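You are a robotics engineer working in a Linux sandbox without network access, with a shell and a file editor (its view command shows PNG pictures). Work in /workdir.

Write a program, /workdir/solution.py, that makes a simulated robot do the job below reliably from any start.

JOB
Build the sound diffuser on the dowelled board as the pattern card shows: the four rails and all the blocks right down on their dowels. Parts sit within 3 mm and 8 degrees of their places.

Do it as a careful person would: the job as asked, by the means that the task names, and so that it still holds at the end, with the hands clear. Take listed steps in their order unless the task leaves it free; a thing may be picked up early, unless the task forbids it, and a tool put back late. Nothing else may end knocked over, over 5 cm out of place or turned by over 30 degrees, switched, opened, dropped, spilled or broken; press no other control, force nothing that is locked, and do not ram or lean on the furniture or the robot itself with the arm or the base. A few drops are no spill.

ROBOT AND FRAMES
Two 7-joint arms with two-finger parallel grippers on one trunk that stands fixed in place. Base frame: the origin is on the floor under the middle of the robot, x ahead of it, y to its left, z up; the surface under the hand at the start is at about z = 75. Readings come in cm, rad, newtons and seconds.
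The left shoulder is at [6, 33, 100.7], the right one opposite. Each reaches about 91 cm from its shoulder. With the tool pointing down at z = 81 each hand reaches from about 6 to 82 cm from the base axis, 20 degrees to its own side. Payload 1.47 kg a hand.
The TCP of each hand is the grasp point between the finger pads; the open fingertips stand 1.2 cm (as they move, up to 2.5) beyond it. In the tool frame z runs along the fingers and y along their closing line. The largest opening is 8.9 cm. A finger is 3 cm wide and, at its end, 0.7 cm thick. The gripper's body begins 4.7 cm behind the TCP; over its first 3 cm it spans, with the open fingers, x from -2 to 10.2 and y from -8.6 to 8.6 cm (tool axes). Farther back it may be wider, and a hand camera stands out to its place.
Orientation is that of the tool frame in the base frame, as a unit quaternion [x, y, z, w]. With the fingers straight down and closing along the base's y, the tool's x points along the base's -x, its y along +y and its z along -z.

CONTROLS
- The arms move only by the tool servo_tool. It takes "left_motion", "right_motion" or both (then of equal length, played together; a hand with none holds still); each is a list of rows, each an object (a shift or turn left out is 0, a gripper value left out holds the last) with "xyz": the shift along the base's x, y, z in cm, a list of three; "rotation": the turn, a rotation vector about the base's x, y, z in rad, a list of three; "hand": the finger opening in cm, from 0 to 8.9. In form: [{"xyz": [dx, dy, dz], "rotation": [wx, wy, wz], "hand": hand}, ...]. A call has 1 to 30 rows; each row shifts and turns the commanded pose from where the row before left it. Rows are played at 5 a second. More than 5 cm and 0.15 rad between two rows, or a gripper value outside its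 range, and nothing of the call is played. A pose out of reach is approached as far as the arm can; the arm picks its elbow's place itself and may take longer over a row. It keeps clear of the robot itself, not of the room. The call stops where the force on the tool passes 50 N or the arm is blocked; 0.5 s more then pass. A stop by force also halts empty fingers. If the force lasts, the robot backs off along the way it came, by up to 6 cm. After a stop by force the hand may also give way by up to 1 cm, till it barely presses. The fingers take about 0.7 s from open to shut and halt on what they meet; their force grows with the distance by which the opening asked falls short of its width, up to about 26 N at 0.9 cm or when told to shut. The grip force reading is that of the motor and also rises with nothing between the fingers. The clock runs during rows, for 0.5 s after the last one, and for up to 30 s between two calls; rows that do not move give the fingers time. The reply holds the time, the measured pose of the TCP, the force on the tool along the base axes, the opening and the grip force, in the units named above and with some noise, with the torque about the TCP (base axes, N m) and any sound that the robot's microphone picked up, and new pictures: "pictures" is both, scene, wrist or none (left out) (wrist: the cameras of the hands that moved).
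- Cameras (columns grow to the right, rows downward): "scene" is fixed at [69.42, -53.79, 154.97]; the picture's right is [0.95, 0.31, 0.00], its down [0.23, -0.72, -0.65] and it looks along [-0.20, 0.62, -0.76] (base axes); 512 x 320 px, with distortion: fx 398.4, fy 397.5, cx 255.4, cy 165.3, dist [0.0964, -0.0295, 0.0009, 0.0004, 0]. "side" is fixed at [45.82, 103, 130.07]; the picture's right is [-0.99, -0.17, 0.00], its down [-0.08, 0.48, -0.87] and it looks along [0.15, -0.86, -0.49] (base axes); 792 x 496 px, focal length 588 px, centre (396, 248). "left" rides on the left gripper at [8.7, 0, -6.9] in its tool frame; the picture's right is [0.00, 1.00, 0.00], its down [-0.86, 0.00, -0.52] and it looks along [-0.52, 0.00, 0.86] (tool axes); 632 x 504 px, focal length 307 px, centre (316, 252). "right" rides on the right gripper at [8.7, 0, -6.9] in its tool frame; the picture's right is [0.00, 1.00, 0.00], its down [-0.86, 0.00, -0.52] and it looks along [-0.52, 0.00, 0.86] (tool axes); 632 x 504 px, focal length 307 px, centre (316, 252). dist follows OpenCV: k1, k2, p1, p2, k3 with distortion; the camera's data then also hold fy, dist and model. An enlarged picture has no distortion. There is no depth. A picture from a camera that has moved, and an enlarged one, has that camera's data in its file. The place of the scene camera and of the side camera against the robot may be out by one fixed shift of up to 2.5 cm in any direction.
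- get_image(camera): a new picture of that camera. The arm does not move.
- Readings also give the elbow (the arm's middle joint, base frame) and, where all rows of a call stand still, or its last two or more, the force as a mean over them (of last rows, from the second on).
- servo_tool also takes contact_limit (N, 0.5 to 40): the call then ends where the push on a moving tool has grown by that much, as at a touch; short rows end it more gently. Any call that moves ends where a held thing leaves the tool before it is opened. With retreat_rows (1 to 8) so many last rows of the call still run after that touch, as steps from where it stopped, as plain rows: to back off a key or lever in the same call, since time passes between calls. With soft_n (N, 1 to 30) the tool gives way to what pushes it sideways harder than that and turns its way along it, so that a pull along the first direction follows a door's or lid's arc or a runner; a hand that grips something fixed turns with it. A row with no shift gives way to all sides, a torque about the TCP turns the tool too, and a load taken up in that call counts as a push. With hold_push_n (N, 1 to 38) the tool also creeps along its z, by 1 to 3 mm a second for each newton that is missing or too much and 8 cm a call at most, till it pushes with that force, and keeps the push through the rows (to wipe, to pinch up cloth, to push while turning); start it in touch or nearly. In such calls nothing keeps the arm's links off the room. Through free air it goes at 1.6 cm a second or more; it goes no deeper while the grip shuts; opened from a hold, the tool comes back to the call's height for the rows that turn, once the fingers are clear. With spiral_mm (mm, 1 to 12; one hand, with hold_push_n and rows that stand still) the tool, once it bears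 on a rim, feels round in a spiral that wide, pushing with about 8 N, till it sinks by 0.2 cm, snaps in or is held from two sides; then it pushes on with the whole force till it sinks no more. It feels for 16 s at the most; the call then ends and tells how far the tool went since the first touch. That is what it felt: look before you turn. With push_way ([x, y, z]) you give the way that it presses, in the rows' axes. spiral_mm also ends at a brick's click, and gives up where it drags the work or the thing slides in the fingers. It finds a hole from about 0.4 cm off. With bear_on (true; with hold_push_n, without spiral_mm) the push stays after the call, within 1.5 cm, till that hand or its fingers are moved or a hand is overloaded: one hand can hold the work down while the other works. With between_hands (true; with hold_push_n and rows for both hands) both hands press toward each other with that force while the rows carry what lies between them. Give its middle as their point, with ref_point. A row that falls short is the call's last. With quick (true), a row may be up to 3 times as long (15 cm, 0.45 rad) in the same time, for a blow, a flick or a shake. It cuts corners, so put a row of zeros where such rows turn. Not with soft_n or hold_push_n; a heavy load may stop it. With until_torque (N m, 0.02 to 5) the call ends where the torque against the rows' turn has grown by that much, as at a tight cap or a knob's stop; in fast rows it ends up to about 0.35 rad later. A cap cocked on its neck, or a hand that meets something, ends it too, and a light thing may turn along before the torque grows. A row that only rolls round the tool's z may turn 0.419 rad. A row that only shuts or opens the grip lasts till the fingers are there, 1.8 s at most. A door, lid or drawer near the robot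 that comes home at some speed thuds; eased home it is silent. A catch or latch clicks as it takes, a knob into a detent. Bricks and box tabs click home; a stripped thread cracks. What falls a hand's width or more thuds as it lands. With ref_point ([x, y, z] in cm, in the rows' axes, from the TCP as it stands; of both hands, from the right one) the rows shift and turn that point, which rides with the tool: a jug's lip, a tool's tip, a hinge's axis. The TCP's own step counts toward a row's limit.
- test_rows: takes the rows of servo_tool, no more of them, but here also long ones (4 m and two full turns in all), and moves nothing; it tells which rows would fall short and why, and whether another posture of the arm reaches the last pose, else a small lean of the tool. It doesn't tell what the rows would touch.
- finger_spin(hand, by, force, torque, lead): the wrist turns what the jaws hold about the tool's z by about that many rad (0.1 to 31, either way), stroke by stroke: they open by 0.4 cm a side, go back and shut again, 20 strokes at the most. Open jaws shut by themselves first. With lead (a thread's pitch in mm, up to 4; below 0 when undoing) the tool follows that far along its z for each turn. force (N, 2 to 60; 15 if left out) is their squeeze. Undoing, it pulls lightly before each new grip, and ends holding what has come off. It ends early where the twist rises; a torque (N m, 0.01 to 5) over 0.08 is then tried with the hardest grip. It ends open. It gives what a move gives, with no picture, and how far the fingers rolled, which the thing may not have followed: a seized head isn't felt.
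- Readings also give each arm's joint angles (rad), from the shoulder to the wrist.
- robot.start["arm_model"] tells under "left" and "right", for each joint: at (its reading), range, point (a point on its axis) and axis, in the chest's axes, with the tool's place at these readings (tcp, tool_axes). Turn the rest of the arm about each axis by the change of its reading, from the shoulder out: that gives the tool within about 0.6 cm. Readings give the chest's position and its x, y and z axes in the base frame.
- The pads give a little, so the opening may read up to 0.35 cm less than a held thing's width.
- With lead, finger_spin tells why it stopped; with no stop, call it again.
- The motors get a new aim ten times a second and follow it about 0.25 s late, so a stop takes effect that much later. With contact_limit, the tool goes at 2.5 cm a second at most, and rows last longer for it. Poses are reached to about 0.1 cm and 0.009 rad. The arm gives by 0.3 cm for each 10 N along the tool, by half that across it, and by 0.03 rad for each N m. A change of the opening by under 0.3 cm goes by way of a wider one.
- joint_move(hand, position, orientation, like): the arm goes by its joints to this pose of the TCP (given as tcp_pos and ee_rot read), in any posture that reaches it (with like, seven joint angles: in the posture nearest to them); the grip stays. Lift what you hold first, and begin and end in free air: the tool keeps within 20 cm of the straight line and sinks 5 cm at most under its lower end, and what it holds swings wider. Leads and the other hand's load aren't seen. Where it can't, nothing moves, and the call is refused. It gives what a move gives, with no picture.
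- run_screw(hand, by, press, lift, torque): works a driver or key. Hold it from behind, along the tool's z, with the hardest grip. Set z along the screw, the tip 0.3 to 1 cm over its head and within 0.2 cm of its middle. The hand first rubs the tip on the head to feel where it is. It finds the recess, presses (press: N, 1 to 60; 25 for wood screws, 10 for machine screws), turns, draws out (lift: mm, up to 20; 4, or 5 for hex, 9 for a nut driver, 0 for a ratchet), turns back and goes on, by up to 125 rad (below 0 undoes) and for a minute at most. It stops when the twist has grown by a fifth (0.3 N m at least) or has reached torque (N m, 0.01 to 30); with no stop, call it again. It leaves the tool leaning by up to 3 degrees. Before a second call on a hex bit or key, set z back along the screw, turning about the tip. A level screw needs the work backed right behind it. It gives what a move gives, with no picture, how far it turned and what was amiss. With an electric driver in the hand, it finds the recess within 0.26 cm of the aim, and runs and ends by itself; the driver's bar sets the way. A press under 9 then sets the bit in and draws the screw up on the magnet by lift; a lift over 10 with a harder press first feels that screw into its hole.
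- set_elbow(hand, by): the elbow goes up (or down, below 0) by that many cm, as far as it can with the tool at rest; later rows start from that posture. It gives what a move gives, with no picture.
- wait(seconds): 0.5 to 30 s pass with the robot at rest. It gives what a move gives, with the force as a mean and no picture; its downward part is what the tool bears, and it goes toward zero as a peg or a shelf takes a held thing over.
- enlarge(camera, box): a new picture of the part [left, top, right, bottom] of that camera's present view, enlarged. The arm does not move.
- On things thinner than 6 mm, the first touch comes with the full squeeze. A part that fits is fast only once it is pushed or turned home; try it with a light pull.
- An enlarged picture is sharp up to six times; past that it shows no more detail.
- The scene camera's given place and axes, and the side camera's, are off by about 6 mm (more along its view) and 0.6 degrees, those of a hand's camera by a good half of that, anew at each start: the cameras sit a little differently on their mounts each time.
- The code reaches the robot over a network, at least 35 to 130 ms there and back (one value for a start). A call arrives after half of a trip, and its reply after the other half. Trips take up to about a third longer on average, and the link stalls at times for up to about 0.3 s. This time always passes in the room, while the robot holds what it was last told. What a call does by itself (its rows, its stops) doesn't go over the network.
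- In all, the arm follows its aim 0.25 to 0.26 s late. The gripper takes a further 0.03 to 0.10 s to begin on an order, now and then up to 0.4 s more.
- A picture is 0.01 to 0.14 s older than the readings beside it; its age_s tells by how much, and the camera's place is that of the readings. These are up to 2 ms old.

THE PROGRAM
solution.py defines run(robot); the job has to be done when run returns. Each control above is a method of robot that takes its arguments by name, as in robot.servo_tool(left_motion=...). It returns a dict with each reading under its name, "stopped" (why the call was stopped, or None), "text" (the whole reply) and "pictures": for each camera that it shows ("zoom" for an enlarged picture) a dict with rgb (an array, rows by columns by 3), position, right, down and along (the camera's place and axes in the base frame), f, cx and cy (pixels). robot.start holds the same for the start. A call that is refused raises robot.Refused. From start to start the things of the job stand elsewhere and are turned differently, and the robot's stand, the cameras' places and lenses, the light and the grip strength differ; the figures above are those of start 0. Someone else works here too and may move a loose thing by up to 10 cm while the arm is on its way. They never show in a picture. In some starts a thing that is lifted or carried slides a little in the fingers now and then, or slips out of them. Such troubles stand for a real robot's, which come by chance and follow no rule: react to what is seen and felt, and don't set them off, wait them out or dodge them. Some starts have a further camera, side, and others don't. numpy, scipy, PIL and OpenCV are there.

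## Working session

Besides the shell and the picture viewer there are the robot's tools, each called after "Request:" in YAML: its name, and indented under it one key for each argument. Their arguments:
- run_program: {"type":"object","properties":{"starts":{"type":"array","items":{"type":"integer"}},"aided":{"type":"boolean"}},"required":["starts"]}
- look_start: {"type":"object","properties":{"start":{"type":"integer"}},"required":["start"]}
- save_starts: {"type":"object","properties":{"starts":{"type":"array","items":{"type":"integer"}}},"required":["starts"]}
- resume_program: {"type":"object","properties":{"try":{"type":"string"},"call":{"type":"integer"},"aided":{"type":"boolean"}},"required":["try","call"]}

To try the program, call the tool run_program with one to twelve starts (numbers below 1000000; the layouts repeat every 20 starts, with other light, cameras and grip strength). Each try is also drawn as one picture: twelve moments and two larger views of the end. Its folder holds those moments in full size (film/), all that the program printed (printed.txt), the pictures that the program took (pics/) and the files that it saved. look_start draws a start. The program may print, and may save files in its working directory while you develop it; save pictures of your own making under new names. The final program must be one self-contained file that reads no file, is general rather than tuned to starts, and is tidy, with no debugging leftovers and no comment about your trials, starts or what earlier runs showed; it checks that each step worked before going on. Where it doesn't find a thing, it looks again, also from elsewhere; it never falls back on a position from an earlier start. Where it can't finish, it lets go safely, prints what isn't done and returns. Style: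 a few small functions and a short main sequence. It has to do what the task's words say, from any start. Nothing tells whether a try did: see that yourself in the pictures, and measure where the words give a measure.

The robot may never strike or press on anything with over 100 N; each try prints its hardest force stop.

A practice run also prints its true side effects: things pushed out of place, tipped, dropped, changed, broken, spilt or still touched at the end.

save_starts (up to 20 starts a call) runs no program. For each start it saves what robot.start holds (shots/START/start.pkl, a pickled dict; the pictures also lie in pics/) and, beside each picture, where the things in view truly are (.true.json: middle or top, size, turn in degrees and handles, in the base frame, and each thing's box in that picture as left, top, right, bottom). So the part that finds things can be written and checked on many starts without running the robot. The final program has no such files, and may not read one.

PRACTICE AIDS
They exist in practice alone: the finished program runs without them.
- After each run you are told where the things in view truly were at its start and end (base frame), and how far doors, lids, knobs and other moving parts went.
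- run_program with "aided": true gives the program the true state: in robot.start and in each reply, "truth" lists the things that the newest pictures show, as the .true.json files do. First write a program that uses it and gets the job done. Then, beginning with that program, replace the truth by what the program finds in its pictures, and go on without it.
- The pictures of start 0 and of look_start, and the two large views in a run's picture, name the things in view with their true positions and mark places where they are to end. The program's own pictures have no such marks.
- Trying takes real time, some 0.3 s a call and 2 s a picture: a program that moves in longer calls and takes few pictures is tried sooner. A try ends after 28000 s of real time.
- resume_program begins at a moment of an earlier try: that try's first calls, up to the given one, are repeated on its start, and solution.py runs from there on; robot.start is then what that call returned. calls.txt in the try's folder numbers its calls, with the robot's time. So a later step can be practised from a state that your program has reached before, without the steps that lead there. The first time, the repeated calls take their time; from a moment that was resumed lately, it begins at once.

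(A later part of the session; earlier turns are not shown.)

View /tmp/e030.png

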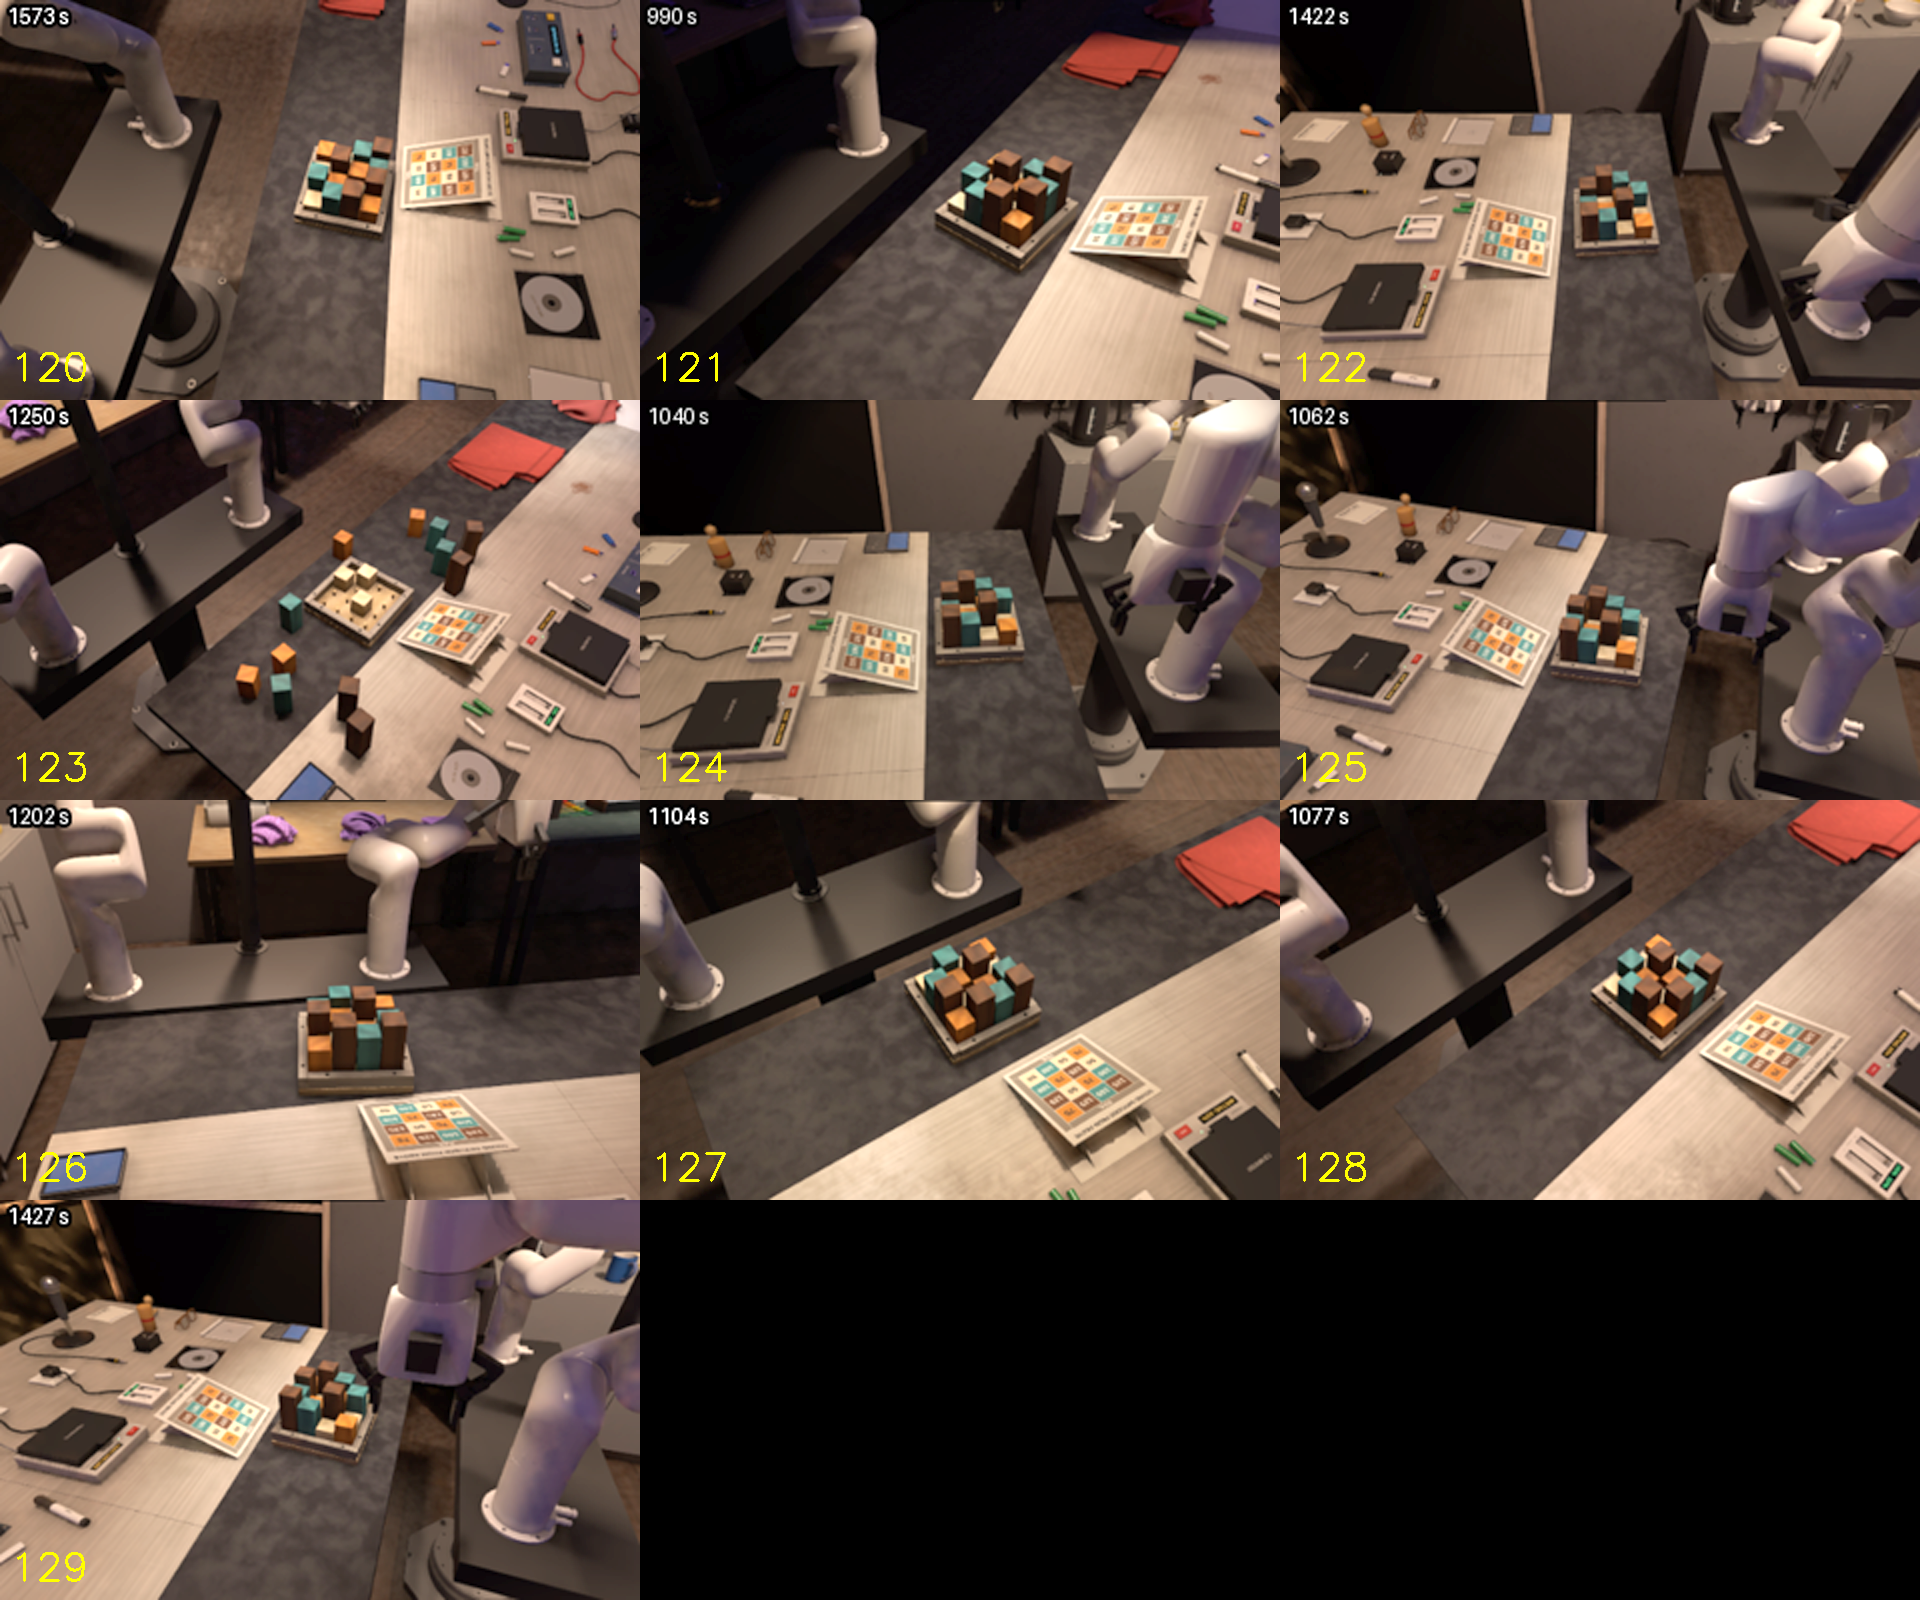

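```bash
cd /workdir && ls && cmp solution.py final_030.py && echo same && wc -l solution.py src/* && ls runs 2>/dev/null | tail -20
```

```text
build.py
dev
dump.py
dump.txt
final_027.py
final_030.py
mont.py
pics
runs
shots
solution.py
src
src_013
src_017
src_021
src_022
src_027
src_030
start0
same
  1522 solution.py
   299 src/a_model.py
   437 src/b_vision.py
   155 src/c_hand.py
   628 src/d_job.py
  3041 total
028_start112
028_start113
028_start114
028_start115
028_start116
028_start117
028_start118
028_start119
029_start105
029_start113
030_start120
030_start121
030_start122
030_start123
030_start124
030_start125
030_start126
030_start127
030_start128
030_start129
```

```bash
cd /workdir && cat src/d_job.py
```

```text
# ---------------------------------------------------------------- planning

PAD = frame((0, 0, 1.2))
SLIDE = 2.0


def attempt(step, *arguments):
    """Takes the step and tells whether it worked."""
    try:
        step(*arguments)
    except Trouble as trouble:
        print(trouble)
        return False
    return True


def symmetries(kind):
    """The turns about its z after which a part looks the same."""
    return [frame(yaw=yaw) for yaw in range(0, 360, 180 if kind == "rail" else 90)]


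def passing(part, grip):
    """The opening at which the fingers pass the part."""
    return part.width(grip) + (0.8 if part.kind == "rail" else 1.2)


def seating_grips(kind):
    """Hand poses in a part's frame from which it can be seated, the better ones first."""
    depths, shifts = ((0.7, -0.1), (0, -2, 2, -4)) if kind == "rail" else ((2.2, 0.9), (0,))
    return [frame((shift, 0, SIZES[kind][2] / 2 - depth)) @ PAD for depth, shift in itertools.product(depths, shifts)]


def rests(part, grip):
    """The ways to put a part in that grip on the table, the nearest to upright first."""
    ways = [part.flattened(turn) for turn in QUARTER_TURNS if turn[:3, 1] @ grip[:3, 1] > 0.9]
    ways = [way for way in ways if (way.pose @ grip)[2, 2] > -0.1]
    return sorted(ways, key=lambda way: (headroom(way.pose @ grip) < 0.05, way.turns_from_upright(),
                                         -(way.pose @ grip)[2, 2]))


def awkwardness(pose):
    """Grows as the hand leans and as its body comes near the table."""
    return 4 * (1 - pose[2, 2]) + 0.7 * max(3 - headroom(pose, HULL[HULL[:, 2] > 4]), 0)


def moving_grips(part):
    """Hand poses in the part's frame for moving it; first those that turn it upright with ease."""
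    found = []
    for turn in QUARTER_TURNS:
        length, width, height = part.extents(turn)
        if width > 7.6 or (part.pose @ turn)[2, 2] < 0.55:
            continue
        shifts = np.linspace(-1, 1, 5 if length > 6 else 3) * max(length / 2 - 1.5, 0.7)
        depths = (7.0, 4.5, 2.0, 1.3, 0.7, 0.0)[0 if height > 15 else 2:]
        for lean, depth, shift in itertools.product(range(-45, 91, 15), depths, shifts):
            grip = turn @ frame((shift, 0, height / 2 - depth), 0, lean) @ PAD
            pose = part.pose @ grip
            if pose[2, 2] > -0.1 and headroom(pose) > 0.25 and clearance(part, gripper_boxes(pose, width)[-4:]) > 0.5:
                rest = rests(part, grip)[0]
                effort = max(awkwardness(pose), awkwardness(rest.pose @ grip)) + max(2 - depth, 0) ** 2 / 2
                found.append((rest.turns_from_upright(), effort + 0.1 * (abs(shift) - depth), grip))
    return [grip for *_, grip in sorted(found, key=lambda one: one[:2])]


def righting_grips(part):
    """Those of the moving grips that bring the part nearer to upright."""
    turns = part.turns_from_upright()
    return [grip for grip in moving_grips(part) if rests(part, grip)[0].turns_from_upright() < turns]


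def touched(boxes, things, margin):
    owners, solids = zip(*((thing, box) for thing in things for box in thing.solids()))
    return {thing for thing, gap in zip(owners, gaps(boxes, solids).min(0)) if gap < margin}


def in_the_way(part, grip, things, margin):
    """The things that the gripper would touch while it comes to hold the part in that grip."""
    pose, opening = part.pose @ grip, passing(part, grip)
    boxes = gripper_boxes(pose, opening) + gripper_boxes(pose, part.width(grip))[:6:5]
    if pose[2, 2] < 0.99:
        boxes += gripper_boxes(pose @ frame((0, 0, 4.5)), opening)
    return touched(boxes, things, margin)


class Table:
    """What is known of the table, and how the hands go about above it and look at it."""

    def __init__(self, robot):
        self.builder, self.helper = Hand(robot, "left"), Hand(robot, "right")
        self.board, self.card, self.room, self.loose = None, None, None, []

    @property
    def hands(self):
        return self.builder, self.helper

    def things(self, but=None):
        return [thing for thing in (self.board, self.card, *self.loose) if thing and thing is not but]

    def open_slots(self, kind):
        return [slot for slot in self.board.slots if slot.kind == kind and not slot.filled]

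    def missing(self, kind):
        known = self.loose + [hand.load for hand in self.hands if hand.load]
        return len(self.open_slots(kind)) - sum(part.kind == kind for part in known)

    def above(self, pose, load=None, grip=None, way=None):
        """The pose raised till the gripper, and the load in that grip even if it slides, can level out over things.

        These are all things, or where a way is given, those that stand along it.
        """
        tops = np.vstack([[0, 0, 0]] + [box.grid() if way is not None else box.corners()
                                        for thing in self.things(but=load) for box in thing.solids()])
        points = np.vstack([HULL, Part(load.kind, raised(inverse(grip), -SLIDE)).grid()]) if load else HULL
        heights = points @ unit(np.linspace((0, 0, 1), pose[2, :3], 5)).T
        if way is None:
            under = max(tops[:, 2].max(), TABLE + SIZES["brown"][2])
        else:
            aside = np.linalg.norm(tops[:, None, :2] - way, axis=2).min(1)
            radii = np.sqrt(np.maximum(np.square(points).sum(1)[:, None] - heights ** 2, 0))
            under = np.where(aside < radii[..., None] + 2.5, tops[:, 2], TABLE + 2).max(2)
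        return raised(pose, max((under + 2 - heights).max() - pose[2, 3], 0))

    # ---- going places

    def route(self, hand, target):
        """The poses over the hand and over the target between which it passes everything. Loads are carried low."""
        way = np.linspace(hand.aim[:2, 3], target[:2, 3], 30) if hand.load else None
        return [self.above(pose, hand.load, hand.grip, way) for pose in (hand.aim, target)]

    def fly(self, hand, target):
        """Takes the hand over everything to a pose above the target."""
        lifted, over = self.route(hand, target)
        hand.parked = False
        if lifted[2, 3] > hand.aim[2, 3] + 0.3:
            hand.go(lifted)
        hand.go(over, turn=hand.turn_to(over), opening=None if hand.load else OPEN)

    def straighten(self, hand):
        if hand.tangled() and not hand.load:
            hand.move(raised(self.above(hand.aim), 6))
            hand.untangle()

    def park(self, hand):
        if not hand.parked:
            self.straighten(hand)
            self.fly(hand, frame((28, 50 * hand.sign, 108), 90 * hand.sign))
            hand.parked = True

    def make_ready(self, hand):
        """Gets the other hand out of the way, and this one into its usual posture."""
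        self.park(self.helper if hand is self.builder else self.builder)
        self.straighten(hand)

    def view_from(self, hand, x, y, z, yaw, pitch=0):
        """A picture from that pose of the hand, or from as near to it as the arm gets."""
        pose = frame((x, y, z), yaw, pitch)
        pose[0, 3] += max(24 - apply(pose, (0, 0, HAND_LENGTH))[0], 0)
        while hand.stretch(pose) > ARM_LENGTH:
            pose[:2, 3] += unit(hand.shoulder[:2] - pose[:2, 3])
        while abs(hand.wrist_for(pose)) >= WRIST_RANGE:
            pose = pose @ frame(yaw=-5 * hand.sign * np.sign(hand.wrist_for(pose)))
        self.make_ready(hand)
        with contextlib.suppress(OutOfReach):
            self.fly(hand, pose)
        view = hand.look()
        if hand.load:
            view.in_front.append(Part(hand.load.kind, hand.load.pose))
        return view

    # ---- finding things

    def find_board(self):
        board = copy.copy(self.board) or Board(frame((48, 19, TABLE + BOARD_SIZE[2] / 2)))
        yaw, (x, y) = heading(board.pose), board.centre[:2]
        for dx, dy in (0, 0), (8, -12), (-8, 12), (8, 12), (-8, -12), (0, -30):
            view = self.view_from(self.builder, x + dx - 6, y + dy, 106, 180, 16)
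            area = (x + dx - 20, x + dx + 20, y + dy - 25, y + dy + 25)
            for board.pose in search(board, [view], area, np.arange(yaw - 45, yaw + 45, 3), 3):
                if fit(board, [view], self.loose) > 0.55:
                    self.board = board
                    return view
        raise Trouble("the board was not found")

    def find_pattern(self):
        x, y = self.board.centre[:2]
        for dx, dy, *rest in (11, 6, 103, 180, 31), (9, 10, 106, 90), (1, 0, 106, 10), (14, -6, 105, 180, 31):
            reading = read_card(self.view_from(self.builder, x + dx, y + dy, *rest), self.board)
            if reading:
                self.board.lay_out(reading[0])
                self.card = reading[1]
                return
        raise Trouble("the card could not be read")

    def calibrate(self, hand, views, moves):
        if fit_mount(hand, self.board, views, self.loose, moves) < 0.55:
            raise Trouble("the pictures of the board do not agree")

    def scan(self, hand, shift=0):
        """Pictures of the table on the hand's own side of the board."""
        x, y = self.board.centre[:2]
        return [self.view_from(hand, x + dx + shift, y + hand.sign * (dy + shift), 108, hand.sign * yaw)
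                for dx, dy, yaw in ((-6, 42, 270), (6, 24, 270), (6, 32, 90), (-6, 18, 90))]

    def survey(self):
        """Finds the board, the pattern and the parts, and measures how the cameras sit on the hands."""
        self.card, self.loose = None, []
        views = [self.find_board()]
        self.builder, self.helper = sorted(self.hands, key=lambda hand: hand.stretch(self.board.pose))
        x, y = self.board.centre[:2]
        views += [self.view_from(self.builder, x + dx, y + dy, z, yaw)
                  for dx, dy, z, yaw in ((0, -2, 101, 90), (0, 5, 96, 180), (5, 1, 103, 270))]
        self.calibrate(self.builder, [view for view in views if view.camera is self.builder], ON_TABLE)
        self.find_pattern()
        views += self.scan(self.builder)
        far_side = self.scan(self.helper)
        self.calibrate(self.helper, far_side, ON_TABLE[:0])
        self.take_stock(views + far_side)
        self.room = Delaunay([corner[:2] for thing in (self.board, *self.loose) for corner in thing.corners()])

    def still_there(self, thing, views):
        """Refits a thing that the pictures show well; False where they show its place without it."""
        others, twin = self.things(but=thing), copy.copy(thing)
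        if match(twin, views, others)[1] < 30:
            return True
        quality = fit(twin, views, others)
        if quality > 0.55:
            thing.pose = twin.pose
        return quality > (0.6 if len(views) > 1 else 0.3)

    def check_loose(self, views):
        """Forgets the loose parts that are not where they were, and gives them."""
        gone = [part for part in self.loose if not self.still_there(part, views)]
        self.loose = [part for part in self.loose if part not in gone]
        return gone

    def check_table(self, view):
        """Makes sure that the picture shows the board and the loose parts where they were."""
        quality, points = match(self.board, [view], self.loose)
        if quality < 0.12 and points > 100:
            self.find_board()
            raise Trouble("the board is not where it was", self.board.centre)
        for gone in self.check_loose([view]):
            raise Trouble(f"the {gone.kind} part is not where it was", gone.centre)

    def candidates(self, kind, views, spot):
        """Fitted poses of such a part with their match: standing anywhere, or lying any way near the spot."""
        x, y = self.board.centre[:2]
        yaws = range(-90, 90, 3) if kind == "rail" else range(-45, 45, 6)
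        for pose in search(Part(kind, np.eye(4)).flattened(), views, (x - 28, x + 36, y - 58, y + 58), yaws, 10):
            part = Part(kind, pose)
            yield fit(part, views, self.things()), part
        for turn in FACES_UP[:3 if kind == "rail" else 2] if spot is not None else ():
            for pose in hunt(kind, turn, views, self.things(), spot):
                part = Part(kind, pose)
                yield fit_freely(part, views, self.things()), part

    def believes(self, part, quality, views):
        """Whether a fitted part is real. The many edges of the board and the card call for a better match."""
        others = self.things()
        doubtful = clearance(part, [self.board]) < 0.5 or clearance(part, [self.card]) < 0.5 and not part.stands()
        return (quality > (0.68 if doubtful else 0.55)
                and clearance(part, [self.board, *self.loose]) > -0.9 and self.card.distance(part.centre) > 0.5
                and match(part, views, others)[1] >= 30 and has_its_colour(part, views, others))

    def take_stock(self, views, spot=None):
        """Checks the loose parts and searches for the missing ones."""
        self.check_loose(views)
        found = [one for kind in filter(self.missing, SIZES) for one in self.candidates(kind, views, spot)]
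        for quality, part in sorted(found, key=lambda one: -one[0]):
            if self.missing(part.kind) and self.believes(part, quality, views):
                self.note(part, views)

    def note(self, part, views):
        """Adds a part that was found, with its hole at the likelier end; it may also sit in a slot of its own."""
        for slot in self.open_slots(part.kind):
            if np.linalg.norm(self.board.part_in(slot).centre - part.centre) < 0.4 and abs(part.pose[2, 2]) > 0.998:
                slot.filled = True
                return
        ends = sorted((part, part.reversed()), key=lambda one: -one.pose[2, 2])
        self.loose.append(max(ends, key=lambda one: lightness_of_top(one, views, self.things())))

    def look_around(self, spot):
        """Takes stock from all round the spot."""
        hand = min(self.hands, key=lambda hand: np.linalg.norm(spot[:2] - hand.shoulder[:2]))
        views = [self.view_from(hand, spot[0] + dx, spot[1] + dy, 108, yaw, pitch) for dx, dy, yaw, pitch in
                 ((0, -4, 90, 0), (-15, 0, 180, 25), (-6, 0, 180, 20), (6, 0, 180, 5), (0, 4, 270, 0))]
        if not self.still_there(self.board, views):
            self.find_board()
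        self.take_stock(views, spot)

    def look_everywhere(self):
        """Takes stock all over the table, till nothing is missing."""
        for dx, dy in (0, 0), (0, 28), (0, -28), (18, 22), (18, -22), (0, 48), (0, -48):
            if any(map(self.missing, SIZES)):
                self.look_around(self.board.centre + (dx, dy, 0) + RANDOM.uniform(-3, 3, 3))


class Job(Table):
    """The steps of the job. `failed` holds the hand poses of picks and placings that did not work."""

    def __init__(self, robot):
        super().__init__(robot)
        self.failed = []

    # ---- choosing grips and places

    def gets_to(self, hand, part, grip):
        pose = part.pose @ grip
        return pose[2, 2] > -0.1 and hand.reaches(pose) and hand.reaches(self.above(pose, part, grip))

    def tried(self, pose):
< truncated lines 313-339 >
..., self.things(but=part)
        for slot, turn in itertools.product(self.open_slots(part.kind), symmetries(part.kind)):
            seated = self.board.part_in(slot)
            if self.gets_to(self.builder, seated, turn @ grip):
                pose = seated.pose @ turn @ grip
                shaft = Box(raised(seated.pose, 10), 2 * seated.half + (0, 0, 20))
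                on_top = {other for other in self.loose if not other.stands() and clearance(shaft, [other]) < 0.1}
                blockers = on_top | in_the_way(seated, turn @ grip, others, 0.15)
                ways.append((len(blockers), pose[:3, 0] @ (self.board.centre - pose[:3, 3]), blockers, slot, turn))
        return [way[2:] for way in sorted(ways, key=lambda way: way[:2])]

    def easiest(self, plans, waiting=()):
        """The first of the plans with the fewest things in its way, all of them loose and not waiting for it."""
        best = None
        for plan in plans:
            if plan[0] <= set(self.loose) - set(waiting) and (not best or len(plan[0]) < len(best[0])):
                best = plan
                if not plan[0]:
                    break
        return best

    def free_spots(self, part):
        """Roomy places in the work area; best those near the part and the board and away from the table's edge."""
        spots = self.board.centre + list(itertools.product(np.arange(-15, 9, 1.5), np.arange(-45, 45, 1.5), [0]))
        spots = spots[self.room.find_simplex(spots[:, :2]) >= 0]
        for place in [part.centre] + [pose[:3, 3] for pose in self.failed]:
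            spots = spots[np.linalg.norm(spots[:, :2] - place[:2], axis=1) > 5]
        room = np.minimum(np.min([thing.distance(spots) for thing in self.things()], 0), 8)
        cost = sum(0.04 * np.linalg.norm(spots - thing.centre, axis=1) for thing in (part, self.board))
        cost += 0.3 * np.maximum(self.board.centre[0] - 7 - spots[:, 0], 0) - room
        spots = spots[[index for index in np.argsort(cost) if room[index] > 2]]
        return spots[first_of_each(spots / 4)]

    def places(self, hand, rest):
        """Where the hand can put its load down so that it rests that way, in the builder's reach."""
        grip, things = hand.grip, self.things()
        for spot, turn in itertools.product(self.free_spots(hand.load), (0, 45, -45, 90, -90, 135, -135, 180)):
            yaw = heading(hand.pose) - heading(rest.pose @ grip) + turn
            placed = Part(rest.kind, frame((*spot[:2], 0), yaw) @ frame((*-rest.centre[:2], 0)) @ rest.pose)
            if (self.builder.stretch(frame((*spot[:2], 100))) < ARM_LENGTH - 2 and self.gets_to(hand, placed, grip)
                    and clearance(placed, things) > 1 and not in_the_way(placed, grip, things, 0.8)):
                yield placed

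    def place_for(self, hand):
        """The hand's load as it is to be put down: as near to upright as may be, and best where it can be turned on."""
        for rest in rests(hand.load, hand.grip):
            for onward in righting_grips(rest)[:30], []:
                for placed in self.places(hand, rest):
                    pose = placed.pose @ hand.grip
                    if ((not onward or any(not hold[0] for hold in self.holds(self.hands, placed, onward)))
                            and hand.can_follow(*self.route(hand, pose), pose)):
                        return placed
        raise Trouble("there is no room to set a part down")

    # ---- handling

    def pick(self, part, hand, grip):
        """Checks the part from above and grips it; False where it proves that this grip will not do."""
        pose = part.pose @ grip
        self.failed.append(pose)
        self.make_ready(hand)
        lookout = raised(pose @ frame((0, 0, 4.5)), 4.5)
        if not hand.can_follow(*self.route(hand, lookout), pose):
            return False
        self.fly(hand, lookout)
        hand.check_elbow(pose)
        view = hand.look()
        self.loose.remove(part)
        if fit(part, [view], self.things(), spans=(0.9, 0.9, 0.12)) < 0.45:
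            raise Trouble(f"the {part.kind} part is not where it was", part.centre)
        self.loose.append(part)
        self.check_table(view)
        if lightness_of_top(part, [view], self.things(but=part)) < CLEAR_HOLE:
            part.pose = part.reversed().pose
            return False
        if in_the_way(part, grip, self.things(but=part), 0.1):
            raise Trouble("something is in the way of the fingers", part.centre)
        hand.go(part.pose @ grip @ frame((0, 0, 4.5)), opening=passing(part, grip), contact_limit=6)
        hand.go(part.pose @ grip, contact_limit=6)
        hand.set_fingers(0)
        self.loose.remove(part)
        if abs(hand.opening - part.width(grip)) > 0.4:
            hand.set_fingers(hand.opening + 1.2)
            raise Trouble("the fingers missed the part", part.centre)
        self.failed.pop()
        hand.take(part)
        return True

    def see_load(self, hand, view):
        """Measures how the load lies in the fingers."""
        twin = copy.copy(hand.load)
        quality = fit_load(twin, hand.pose, view, self.things())
        if quality > 0.45:
            hand.load.pose, hand.grip = twin.pose, inverse(twin.pose) @ hand.pose
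        return quality > 0.45

    def release(self, hand):
        """Lets go, draws back and takes a picture."""
        part, hand.load = hand.load, None
        hand.set_fingers(passing(part, hand.grip))
        hand.move(self.above(raised(hand.aim, 6)))
        return hand.look()

    def set_down(self, hand):
        """Puts the load on the table. One that touches early at a second place too just hangs lower than it seems."""
        part, placed = hand.load, self.place_for(hand)
        self.failed.append(placed.pose @ hand.grip)
        self.fly(hand, placed.pose @ hand.grip)
        self.see_load(hand, hand.look())
        pose = placed.pose @ hand.grip
        hand.check_elbow(pose)
        try:
            hand.go(raised(pose, 1.2), contact_limit=6)
            hand.move(raised(pose, -0.8), step=0.2, contact_limit=4)
        except Touch:
            if not part.touched_early or hand.pose[2, 3] > pose[2, 3] + 7:
                part.touched_early = True
                raise
        self.failed.pop()
        part.pose, part.was_set_down, part.touched_early = part.flattened().pose, True, False
        self.loose.append(part)
        self.check_table(self.release(hand))

    def drag(self, hand, start, way):
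        """Slides a part along under the tips of the shut fingers, and looks at what came of it."""
        self.failed.append(start)
        self.make_ready(hand)
        self.fly(hand, start)
        hand.set_fingers(0)
        if hand.move(raised(start, 1), contact_limit=4) or hand.move(raised(start, -1), step=0.2, contact_limit=2):
            hand.stroke(way)
        hand.move(self.above(hand.aim))
        self.look_around(hand.pose[:3, 3])

    def move_aside(self, part, waiting=()):
        """Moves the part, or first what is in the way of that, to a free spot, and turns it toward upright."""
        hold = part.was_set_down and self.easiest(self.holds(self.hands, part, righting_grips(part)), waiting)
        hold = hold or self.easiest(self.holds(self.hands, part, moving_grips(part)), waiting)
        blockers, *plan = hold or self.easiest(self.drags(part, waiting), waiting) or [None]
        if blockers:
            self.move_aside(max(blockers, key=lambda other: other.centre[2]), (*waiting, part))
        elif hold:
            if self.pick(*plan):
                self.set_down(plan[1])
        elif plan:
            self.drag(*plan)
        else:
            self.failed.clear()
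            self.loose.remove(part)
            raise Trouble(f"no hand gets at the {part.kind} part", part.centre, 2)

    def way_in(self, slot):
        """How far above its seat a part first comes among its neighbours, and a shift that keeps it off them."""
        seated = self.board.part_in(slot)
        near = [part for part in self.board.boxes()[1:] if clearance(seated, [part]) < 1]
        if not near:
            return DOWEL_HEIGHT, np.zeros(3)
        shifts = list(itertools.product((0, -0.12, 0.12), (0, -0.12, 0.12), [0])) @ self.board.pose[:3, :3].T
        spaces = gaps([Part(slot.kind, frame(shift) @ seated.pose) for shift in shifts], near)
        cost = np.exp(-spaces / 0.1).sum(1) + 0.1 * np.linalg.norm(shifts, axis=1)
        return max(2 * part.half[2] for part in near), shifts[cost.argmin()]

    def line_up(self, slot, turn):
        """Measures the board and the load, and gives the hand's pose at the seat."""
        hand, twin = self.builder, copy.copy(self.board)
        view = hand.look()
        if fit(twin, [view], [*self.loose, hand.load], spans=(0.6, 0.6, 0.04)) < 0.4:
            self.find_board()
            raise Trouble("the board is not where it was", self.board.centre)
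        self.board.pose = twin.pose
        if not self.see_load(hand, view):
            raise Trouble("the part is not seen in the fingers")
        if hand.grip[2, 2] < 0.97:
            raise Trouble("the part has swung in the fingers")
        return self.board.pose @ slot.pose @ turn @ hand.grip

    def lower(self, pose, entry, aside):
        """Lowers the load gently, keeping its foot in line, and tells whether it came right down."""
        hand = self.builder
        foot = apply(inverse(hand.grip), (0, 0, -hand.load.half[2]))
        for height, shift in (entry + 0.7, aside), (max(entry - 0.5, 2.2), aside), (2.2, aside), (2.0, 0 * aside):
            target = raised(frame(shift) @ pose, height)
            target[:2, 3] += (pose - hand.pose)[:2, :3] @ foot * (height < entry + 0.7)
            if hand.move(target, step=0.35, contact_limit=4):
                return False
        hand.press()
        return hand.pose[2, 3] < pose[2, 3] + 0.3

    def check_seated(self, slot, view):
        """Makes sure from a picture that the part sits in its slot, right down."""
        part, upward = self.board.part_in(slot), np.eye(6)[[2]]
        slot.filled = False
        sweep(part, [view], self.things(), upward, np.array([2.0]))
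        quality = refine(part, [view], self.things(), np.eye(6)[:3], (0.05, 0.05, 0.5))
        slot.filled = quality > 0.4 and part.centre[2] < self.board.part_in(slot).centre[2] + 0.6
        if not slot.filled:
            raise Trouble(f"the {slot.kind} part is not right down on its dowels", part.centre)

    def seat(self, slot, turn):
        """Puts the load onto its dowels, and lets go once it is right down."""
        hand = self.builder
        self.fly(hand, self.board.pose @ slot.pose @ turn @ hand.grip)
        entry, aside = self.way_in(slot)
        if hand.load.centre[2] > self.board.part_in(slot).centre[2] + entry + 3.5:
            hand.move(raised(self.line_up(slot, turn), entry + 1.3), contact_limit=6)
        for nudge in (0, 0), (0, 0), (0.12, 0), (-0.12, 0), (0, 0.12), (0, -0.12):
            pose = frame((*nudge, 0)) @ self.line_up(slot, turn)
            if self.lower(pose, entry, aside):
                slot.filled = True
                return self.check_seated(slot, self.release(hand))
            hand.move(raised(hand.aim, max(pose[2, 3] + entry + 1.3 - hand.aim[2, 3], 1)), step=1)
        raise Trouble(f"the {slot.kind} part does not go onto its dowels")

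    def seatings(self, parts):
        """The builder's ways to take one of these parts and seat it: what is in the way, part, hand and grip."""
        for grip in seating_grips(parts[0].kind):
            for there, *_ in self.seats(parts[0], grip)[:1]:
                for part in parts:
                    grips = [turn @ grip for turn in symmetries(part.kind) if part.pose[2, 2] > 0.85]
                    yield from ((there | here, *rest) for here, *rest in self.holds([self.builder], part, grips))

    def advance(self, kind):
        """Seats one part of that kind, or makes one ready for that. Fallen parts come first."""
        hand = self.builder
        parts = sorted((part for part in self.loose if part.kind == kind), key=lambda part: -hand.stretch(part.pose))
        if not parts:
            raise Trouble(f"the next {kind} part was not found", weight=5)
        for part in self.loose:
            if not part.stands() and (part.kind == kind or clearance(part, [self.board]) < 1):
                return self.move_aside(part)
        plan = self.easiest(self.seatings(parts))
        if not plan or plan[0]:
            self.move_aside(max(plan[0], key=lambda other: other.centre[2]) if plan else parts[0])
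        elif self.pick(*plan[1:]):
            for blockers, slot, turn in self.seats(hand.load, hand.grip)[:1]:
                return self.seat(slot, turn)
            self.set_down(hand)

    def recover(self, spots):
        """Gets the hands empty and clear, and looks again at the spots where something went wrong."""
        for hand in self.hands:
            if hand.load:
                self.set_down(hand)
                spots.append(self.loose.pop().centre)
        while spots:
            self.look_around(spots[-1])
            spots[:] = [spot for spot in spots if np.linalg.norm((spot - spots[-1])[:2]) > 6]
        self.look_everywhere()

    def build(self):
        """Works on till every slot is filled, or too much has gone wrong with one of them."""
        spots, setbacks, upset = [], collections.Counter(), True
        while kinds := [slot.kind for slot in self.board.slots if not slot.filled]:
            setbacks[len(kinds)] += 0.3
            if setbacks[len(kinds)] > 15:
                return
            try:
                if upset:
                    self.recover(spots)
                    upset = False
                self.advance(min(kinds, key=list(SIZES).index))
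            except Trouble as trouble:
                print(trouble)
                setbacks[len(kinds)] += trouble.weight
                spots, upset = spots + [trouble.spot] * (trouble.spot is not None), True

    def leave_load(self, hand):
        """Lowers the load where the hand is, till it touches, and lets go."""
        hand.move(raised(hand.aim, TABLE - hand.aim[2, 3]), contact_limit=4)
        self.release(hand)

    def finish(self):
        """Lets go of anything still held, parks the hands and says what is not done."""
        for hand, step in itertools.product(self.hands, (self.set_down, self.leave_load)):
            if hand.load:
                attempt(step, hand)
        for hand in self.hands:
            attempt(self.park, hand)
        left = [slot.kind for slot in self.board.slots if not slot.filled] if self.card else ["everything"]
        print("Not done, still to be seated: " + ", ".join(left) if left else "The diffuser is built.")


def run(robot):
    job = Job(robot)
    try:
        if any(attempt(job.survey) for _ in range(3)):
            job.build()
    except robot.Refused as refusal:
        print(refusal)
    job.finish()
```

```bash
cd /workdir && sed -n 308,345p src/d_job.py; ls runs/030_start123; cat runs/030_start123/printed.txt; ls dev; cat build.py
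```

```text
    def gets_to(self, hand, part, grip):
        pose = part.pose @ grip
        return pose[2, 2] > -0.1 and hand.reaches(pose) and hand.reaches(self.above(pose, part, grip))

    def tried(self, pose):
        return any(np.allclose(pose[:3, :3], bad[:3, :3], atol=0.2) and np.allclose(pose, bad, atol=2)
                   for bad in self.failed)

    def holds(self, hands, part, grips):
        """The ways to take the part: what is in the way, part, hand and grip."""
        for grip, hand in itertools.product(grips, hands):
            if not self.tried(part.pose @ grip) and self.gets_to(hand, part, grip):
                yield in_the_way(part, grip, self.things(but=part), 0.25), part, hand, grip

    def drags(self, part, waiting):
        """The ways to drag the part till it can be taken: what is in the way, hand, its first pose and the shift."""
        others, grips, turn = self.things(but=part), moving_grips(part), part.uppermost()
        top, yaw = apply(part.pose @ turn, part.extents(turn) * (0, 0, 0.5)), heading(part.pose @ turn)
        for reach, bearing in itertools.product((2.5, 5, 9), range(0, 360, 45)):
            way = apply(frame(yaw=yaw + bearing), (reach, 0, 0))
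            path = [Part(part.kind, frame(share * way) @ part.pose) for share in (0.25, 0.5, 0.75, 1)]
            if all(in_the_way(path[-1], grip, [self.board, self.card, *waiting], 0.8) for grip in grips):
                continue
            for aside, quarter, hand in itertools.product((0, 0.55, -0.55), (0, 90, 180, 270), self.hands):
                start = frame(top, yaw + quarter) @ frame((0, aside, fingertip(0)))
                fingers = [box for share in (0, 0.5, 1) for box in gripper_boxes(frame(share * way) @ start, 0)]
                if not self.tried(start) and hand.reaches(self.above(start)) and hand.reaches(frame(way) @ start):
                    yield touched(fingers, others, 0.1) | touched(path, others, -0.3), hand, start, way

    def seats(self, part, grip):
        """The builder's ways to seat the part, best with the camera over the board: what is in the way, slot, turn."""
        ways, others = [], self.things(but=part)
        for slot, turn in itertools.product(self.open_slots(part.kind), symmetries(part.kind)):
            seated = self.board.part_in(slot)
            if self.gets_to(self.builder, seated, turn @ grip):
                pose = seated.pose @ turn @ grip
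                shaft = Box(raised(seated.pose, 10), 2 * seated.half + (0, 0, 20))
                on_top = {other for other in self.loose if not other.stands() and clearance(shaft, [other]) < 0.1}
calls.txt
film.png
printed.txt
solution.py
the cream part slipped out of the fingers
the next cream part was not found
the next cream part was not found
the next cream part was not found
Not done, still to be seated: cream, teal, orange, teal, orange, brown, brown, orange, teal, orange, brown, teal, brown
boardmatch.py
boardtest.py
brief.sh
cal.py
caltest.py
caltest2.py
common.py
debug.py
drops.py
ed.py
end028.py
ev.sh
geo0.py
holetest.py
holetest2.py
holetest3.py
hunt0.py
hunttest.py
ld.py
like.py
loadset.py
loadtest.py
loadtest2.py
lt2show.py
measure.py
measure2.py
measure3.py
measure4.py
mo.py
old_fit_load.py
placetest.py
shades.py
show.py
span.sh
stilltest.py
t1.py
t113.py
t113b.py
t113c.py
t2.py
t3.py
t4.py
t63.py
import glob,sys
s='\n'.join(open(f).read().rstrip('\n')+'\n' for f in sorted(glob.glob('/workdir/src/*.py')))
if 'final' not in sys.argv: s+=open('/workdir/dev/debug.py').read().replace('DROPP',(sys.argv+['0'])[1]).replace('DROPK',(sys.argv+['','',''])[3]).replace('DROPN',(sys.argv+['0','0'])[2])
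compile(s,'solution.py','exec')
open('/workdir/solution.py','w').write(s);print(s.count('\n'),'lines')
```

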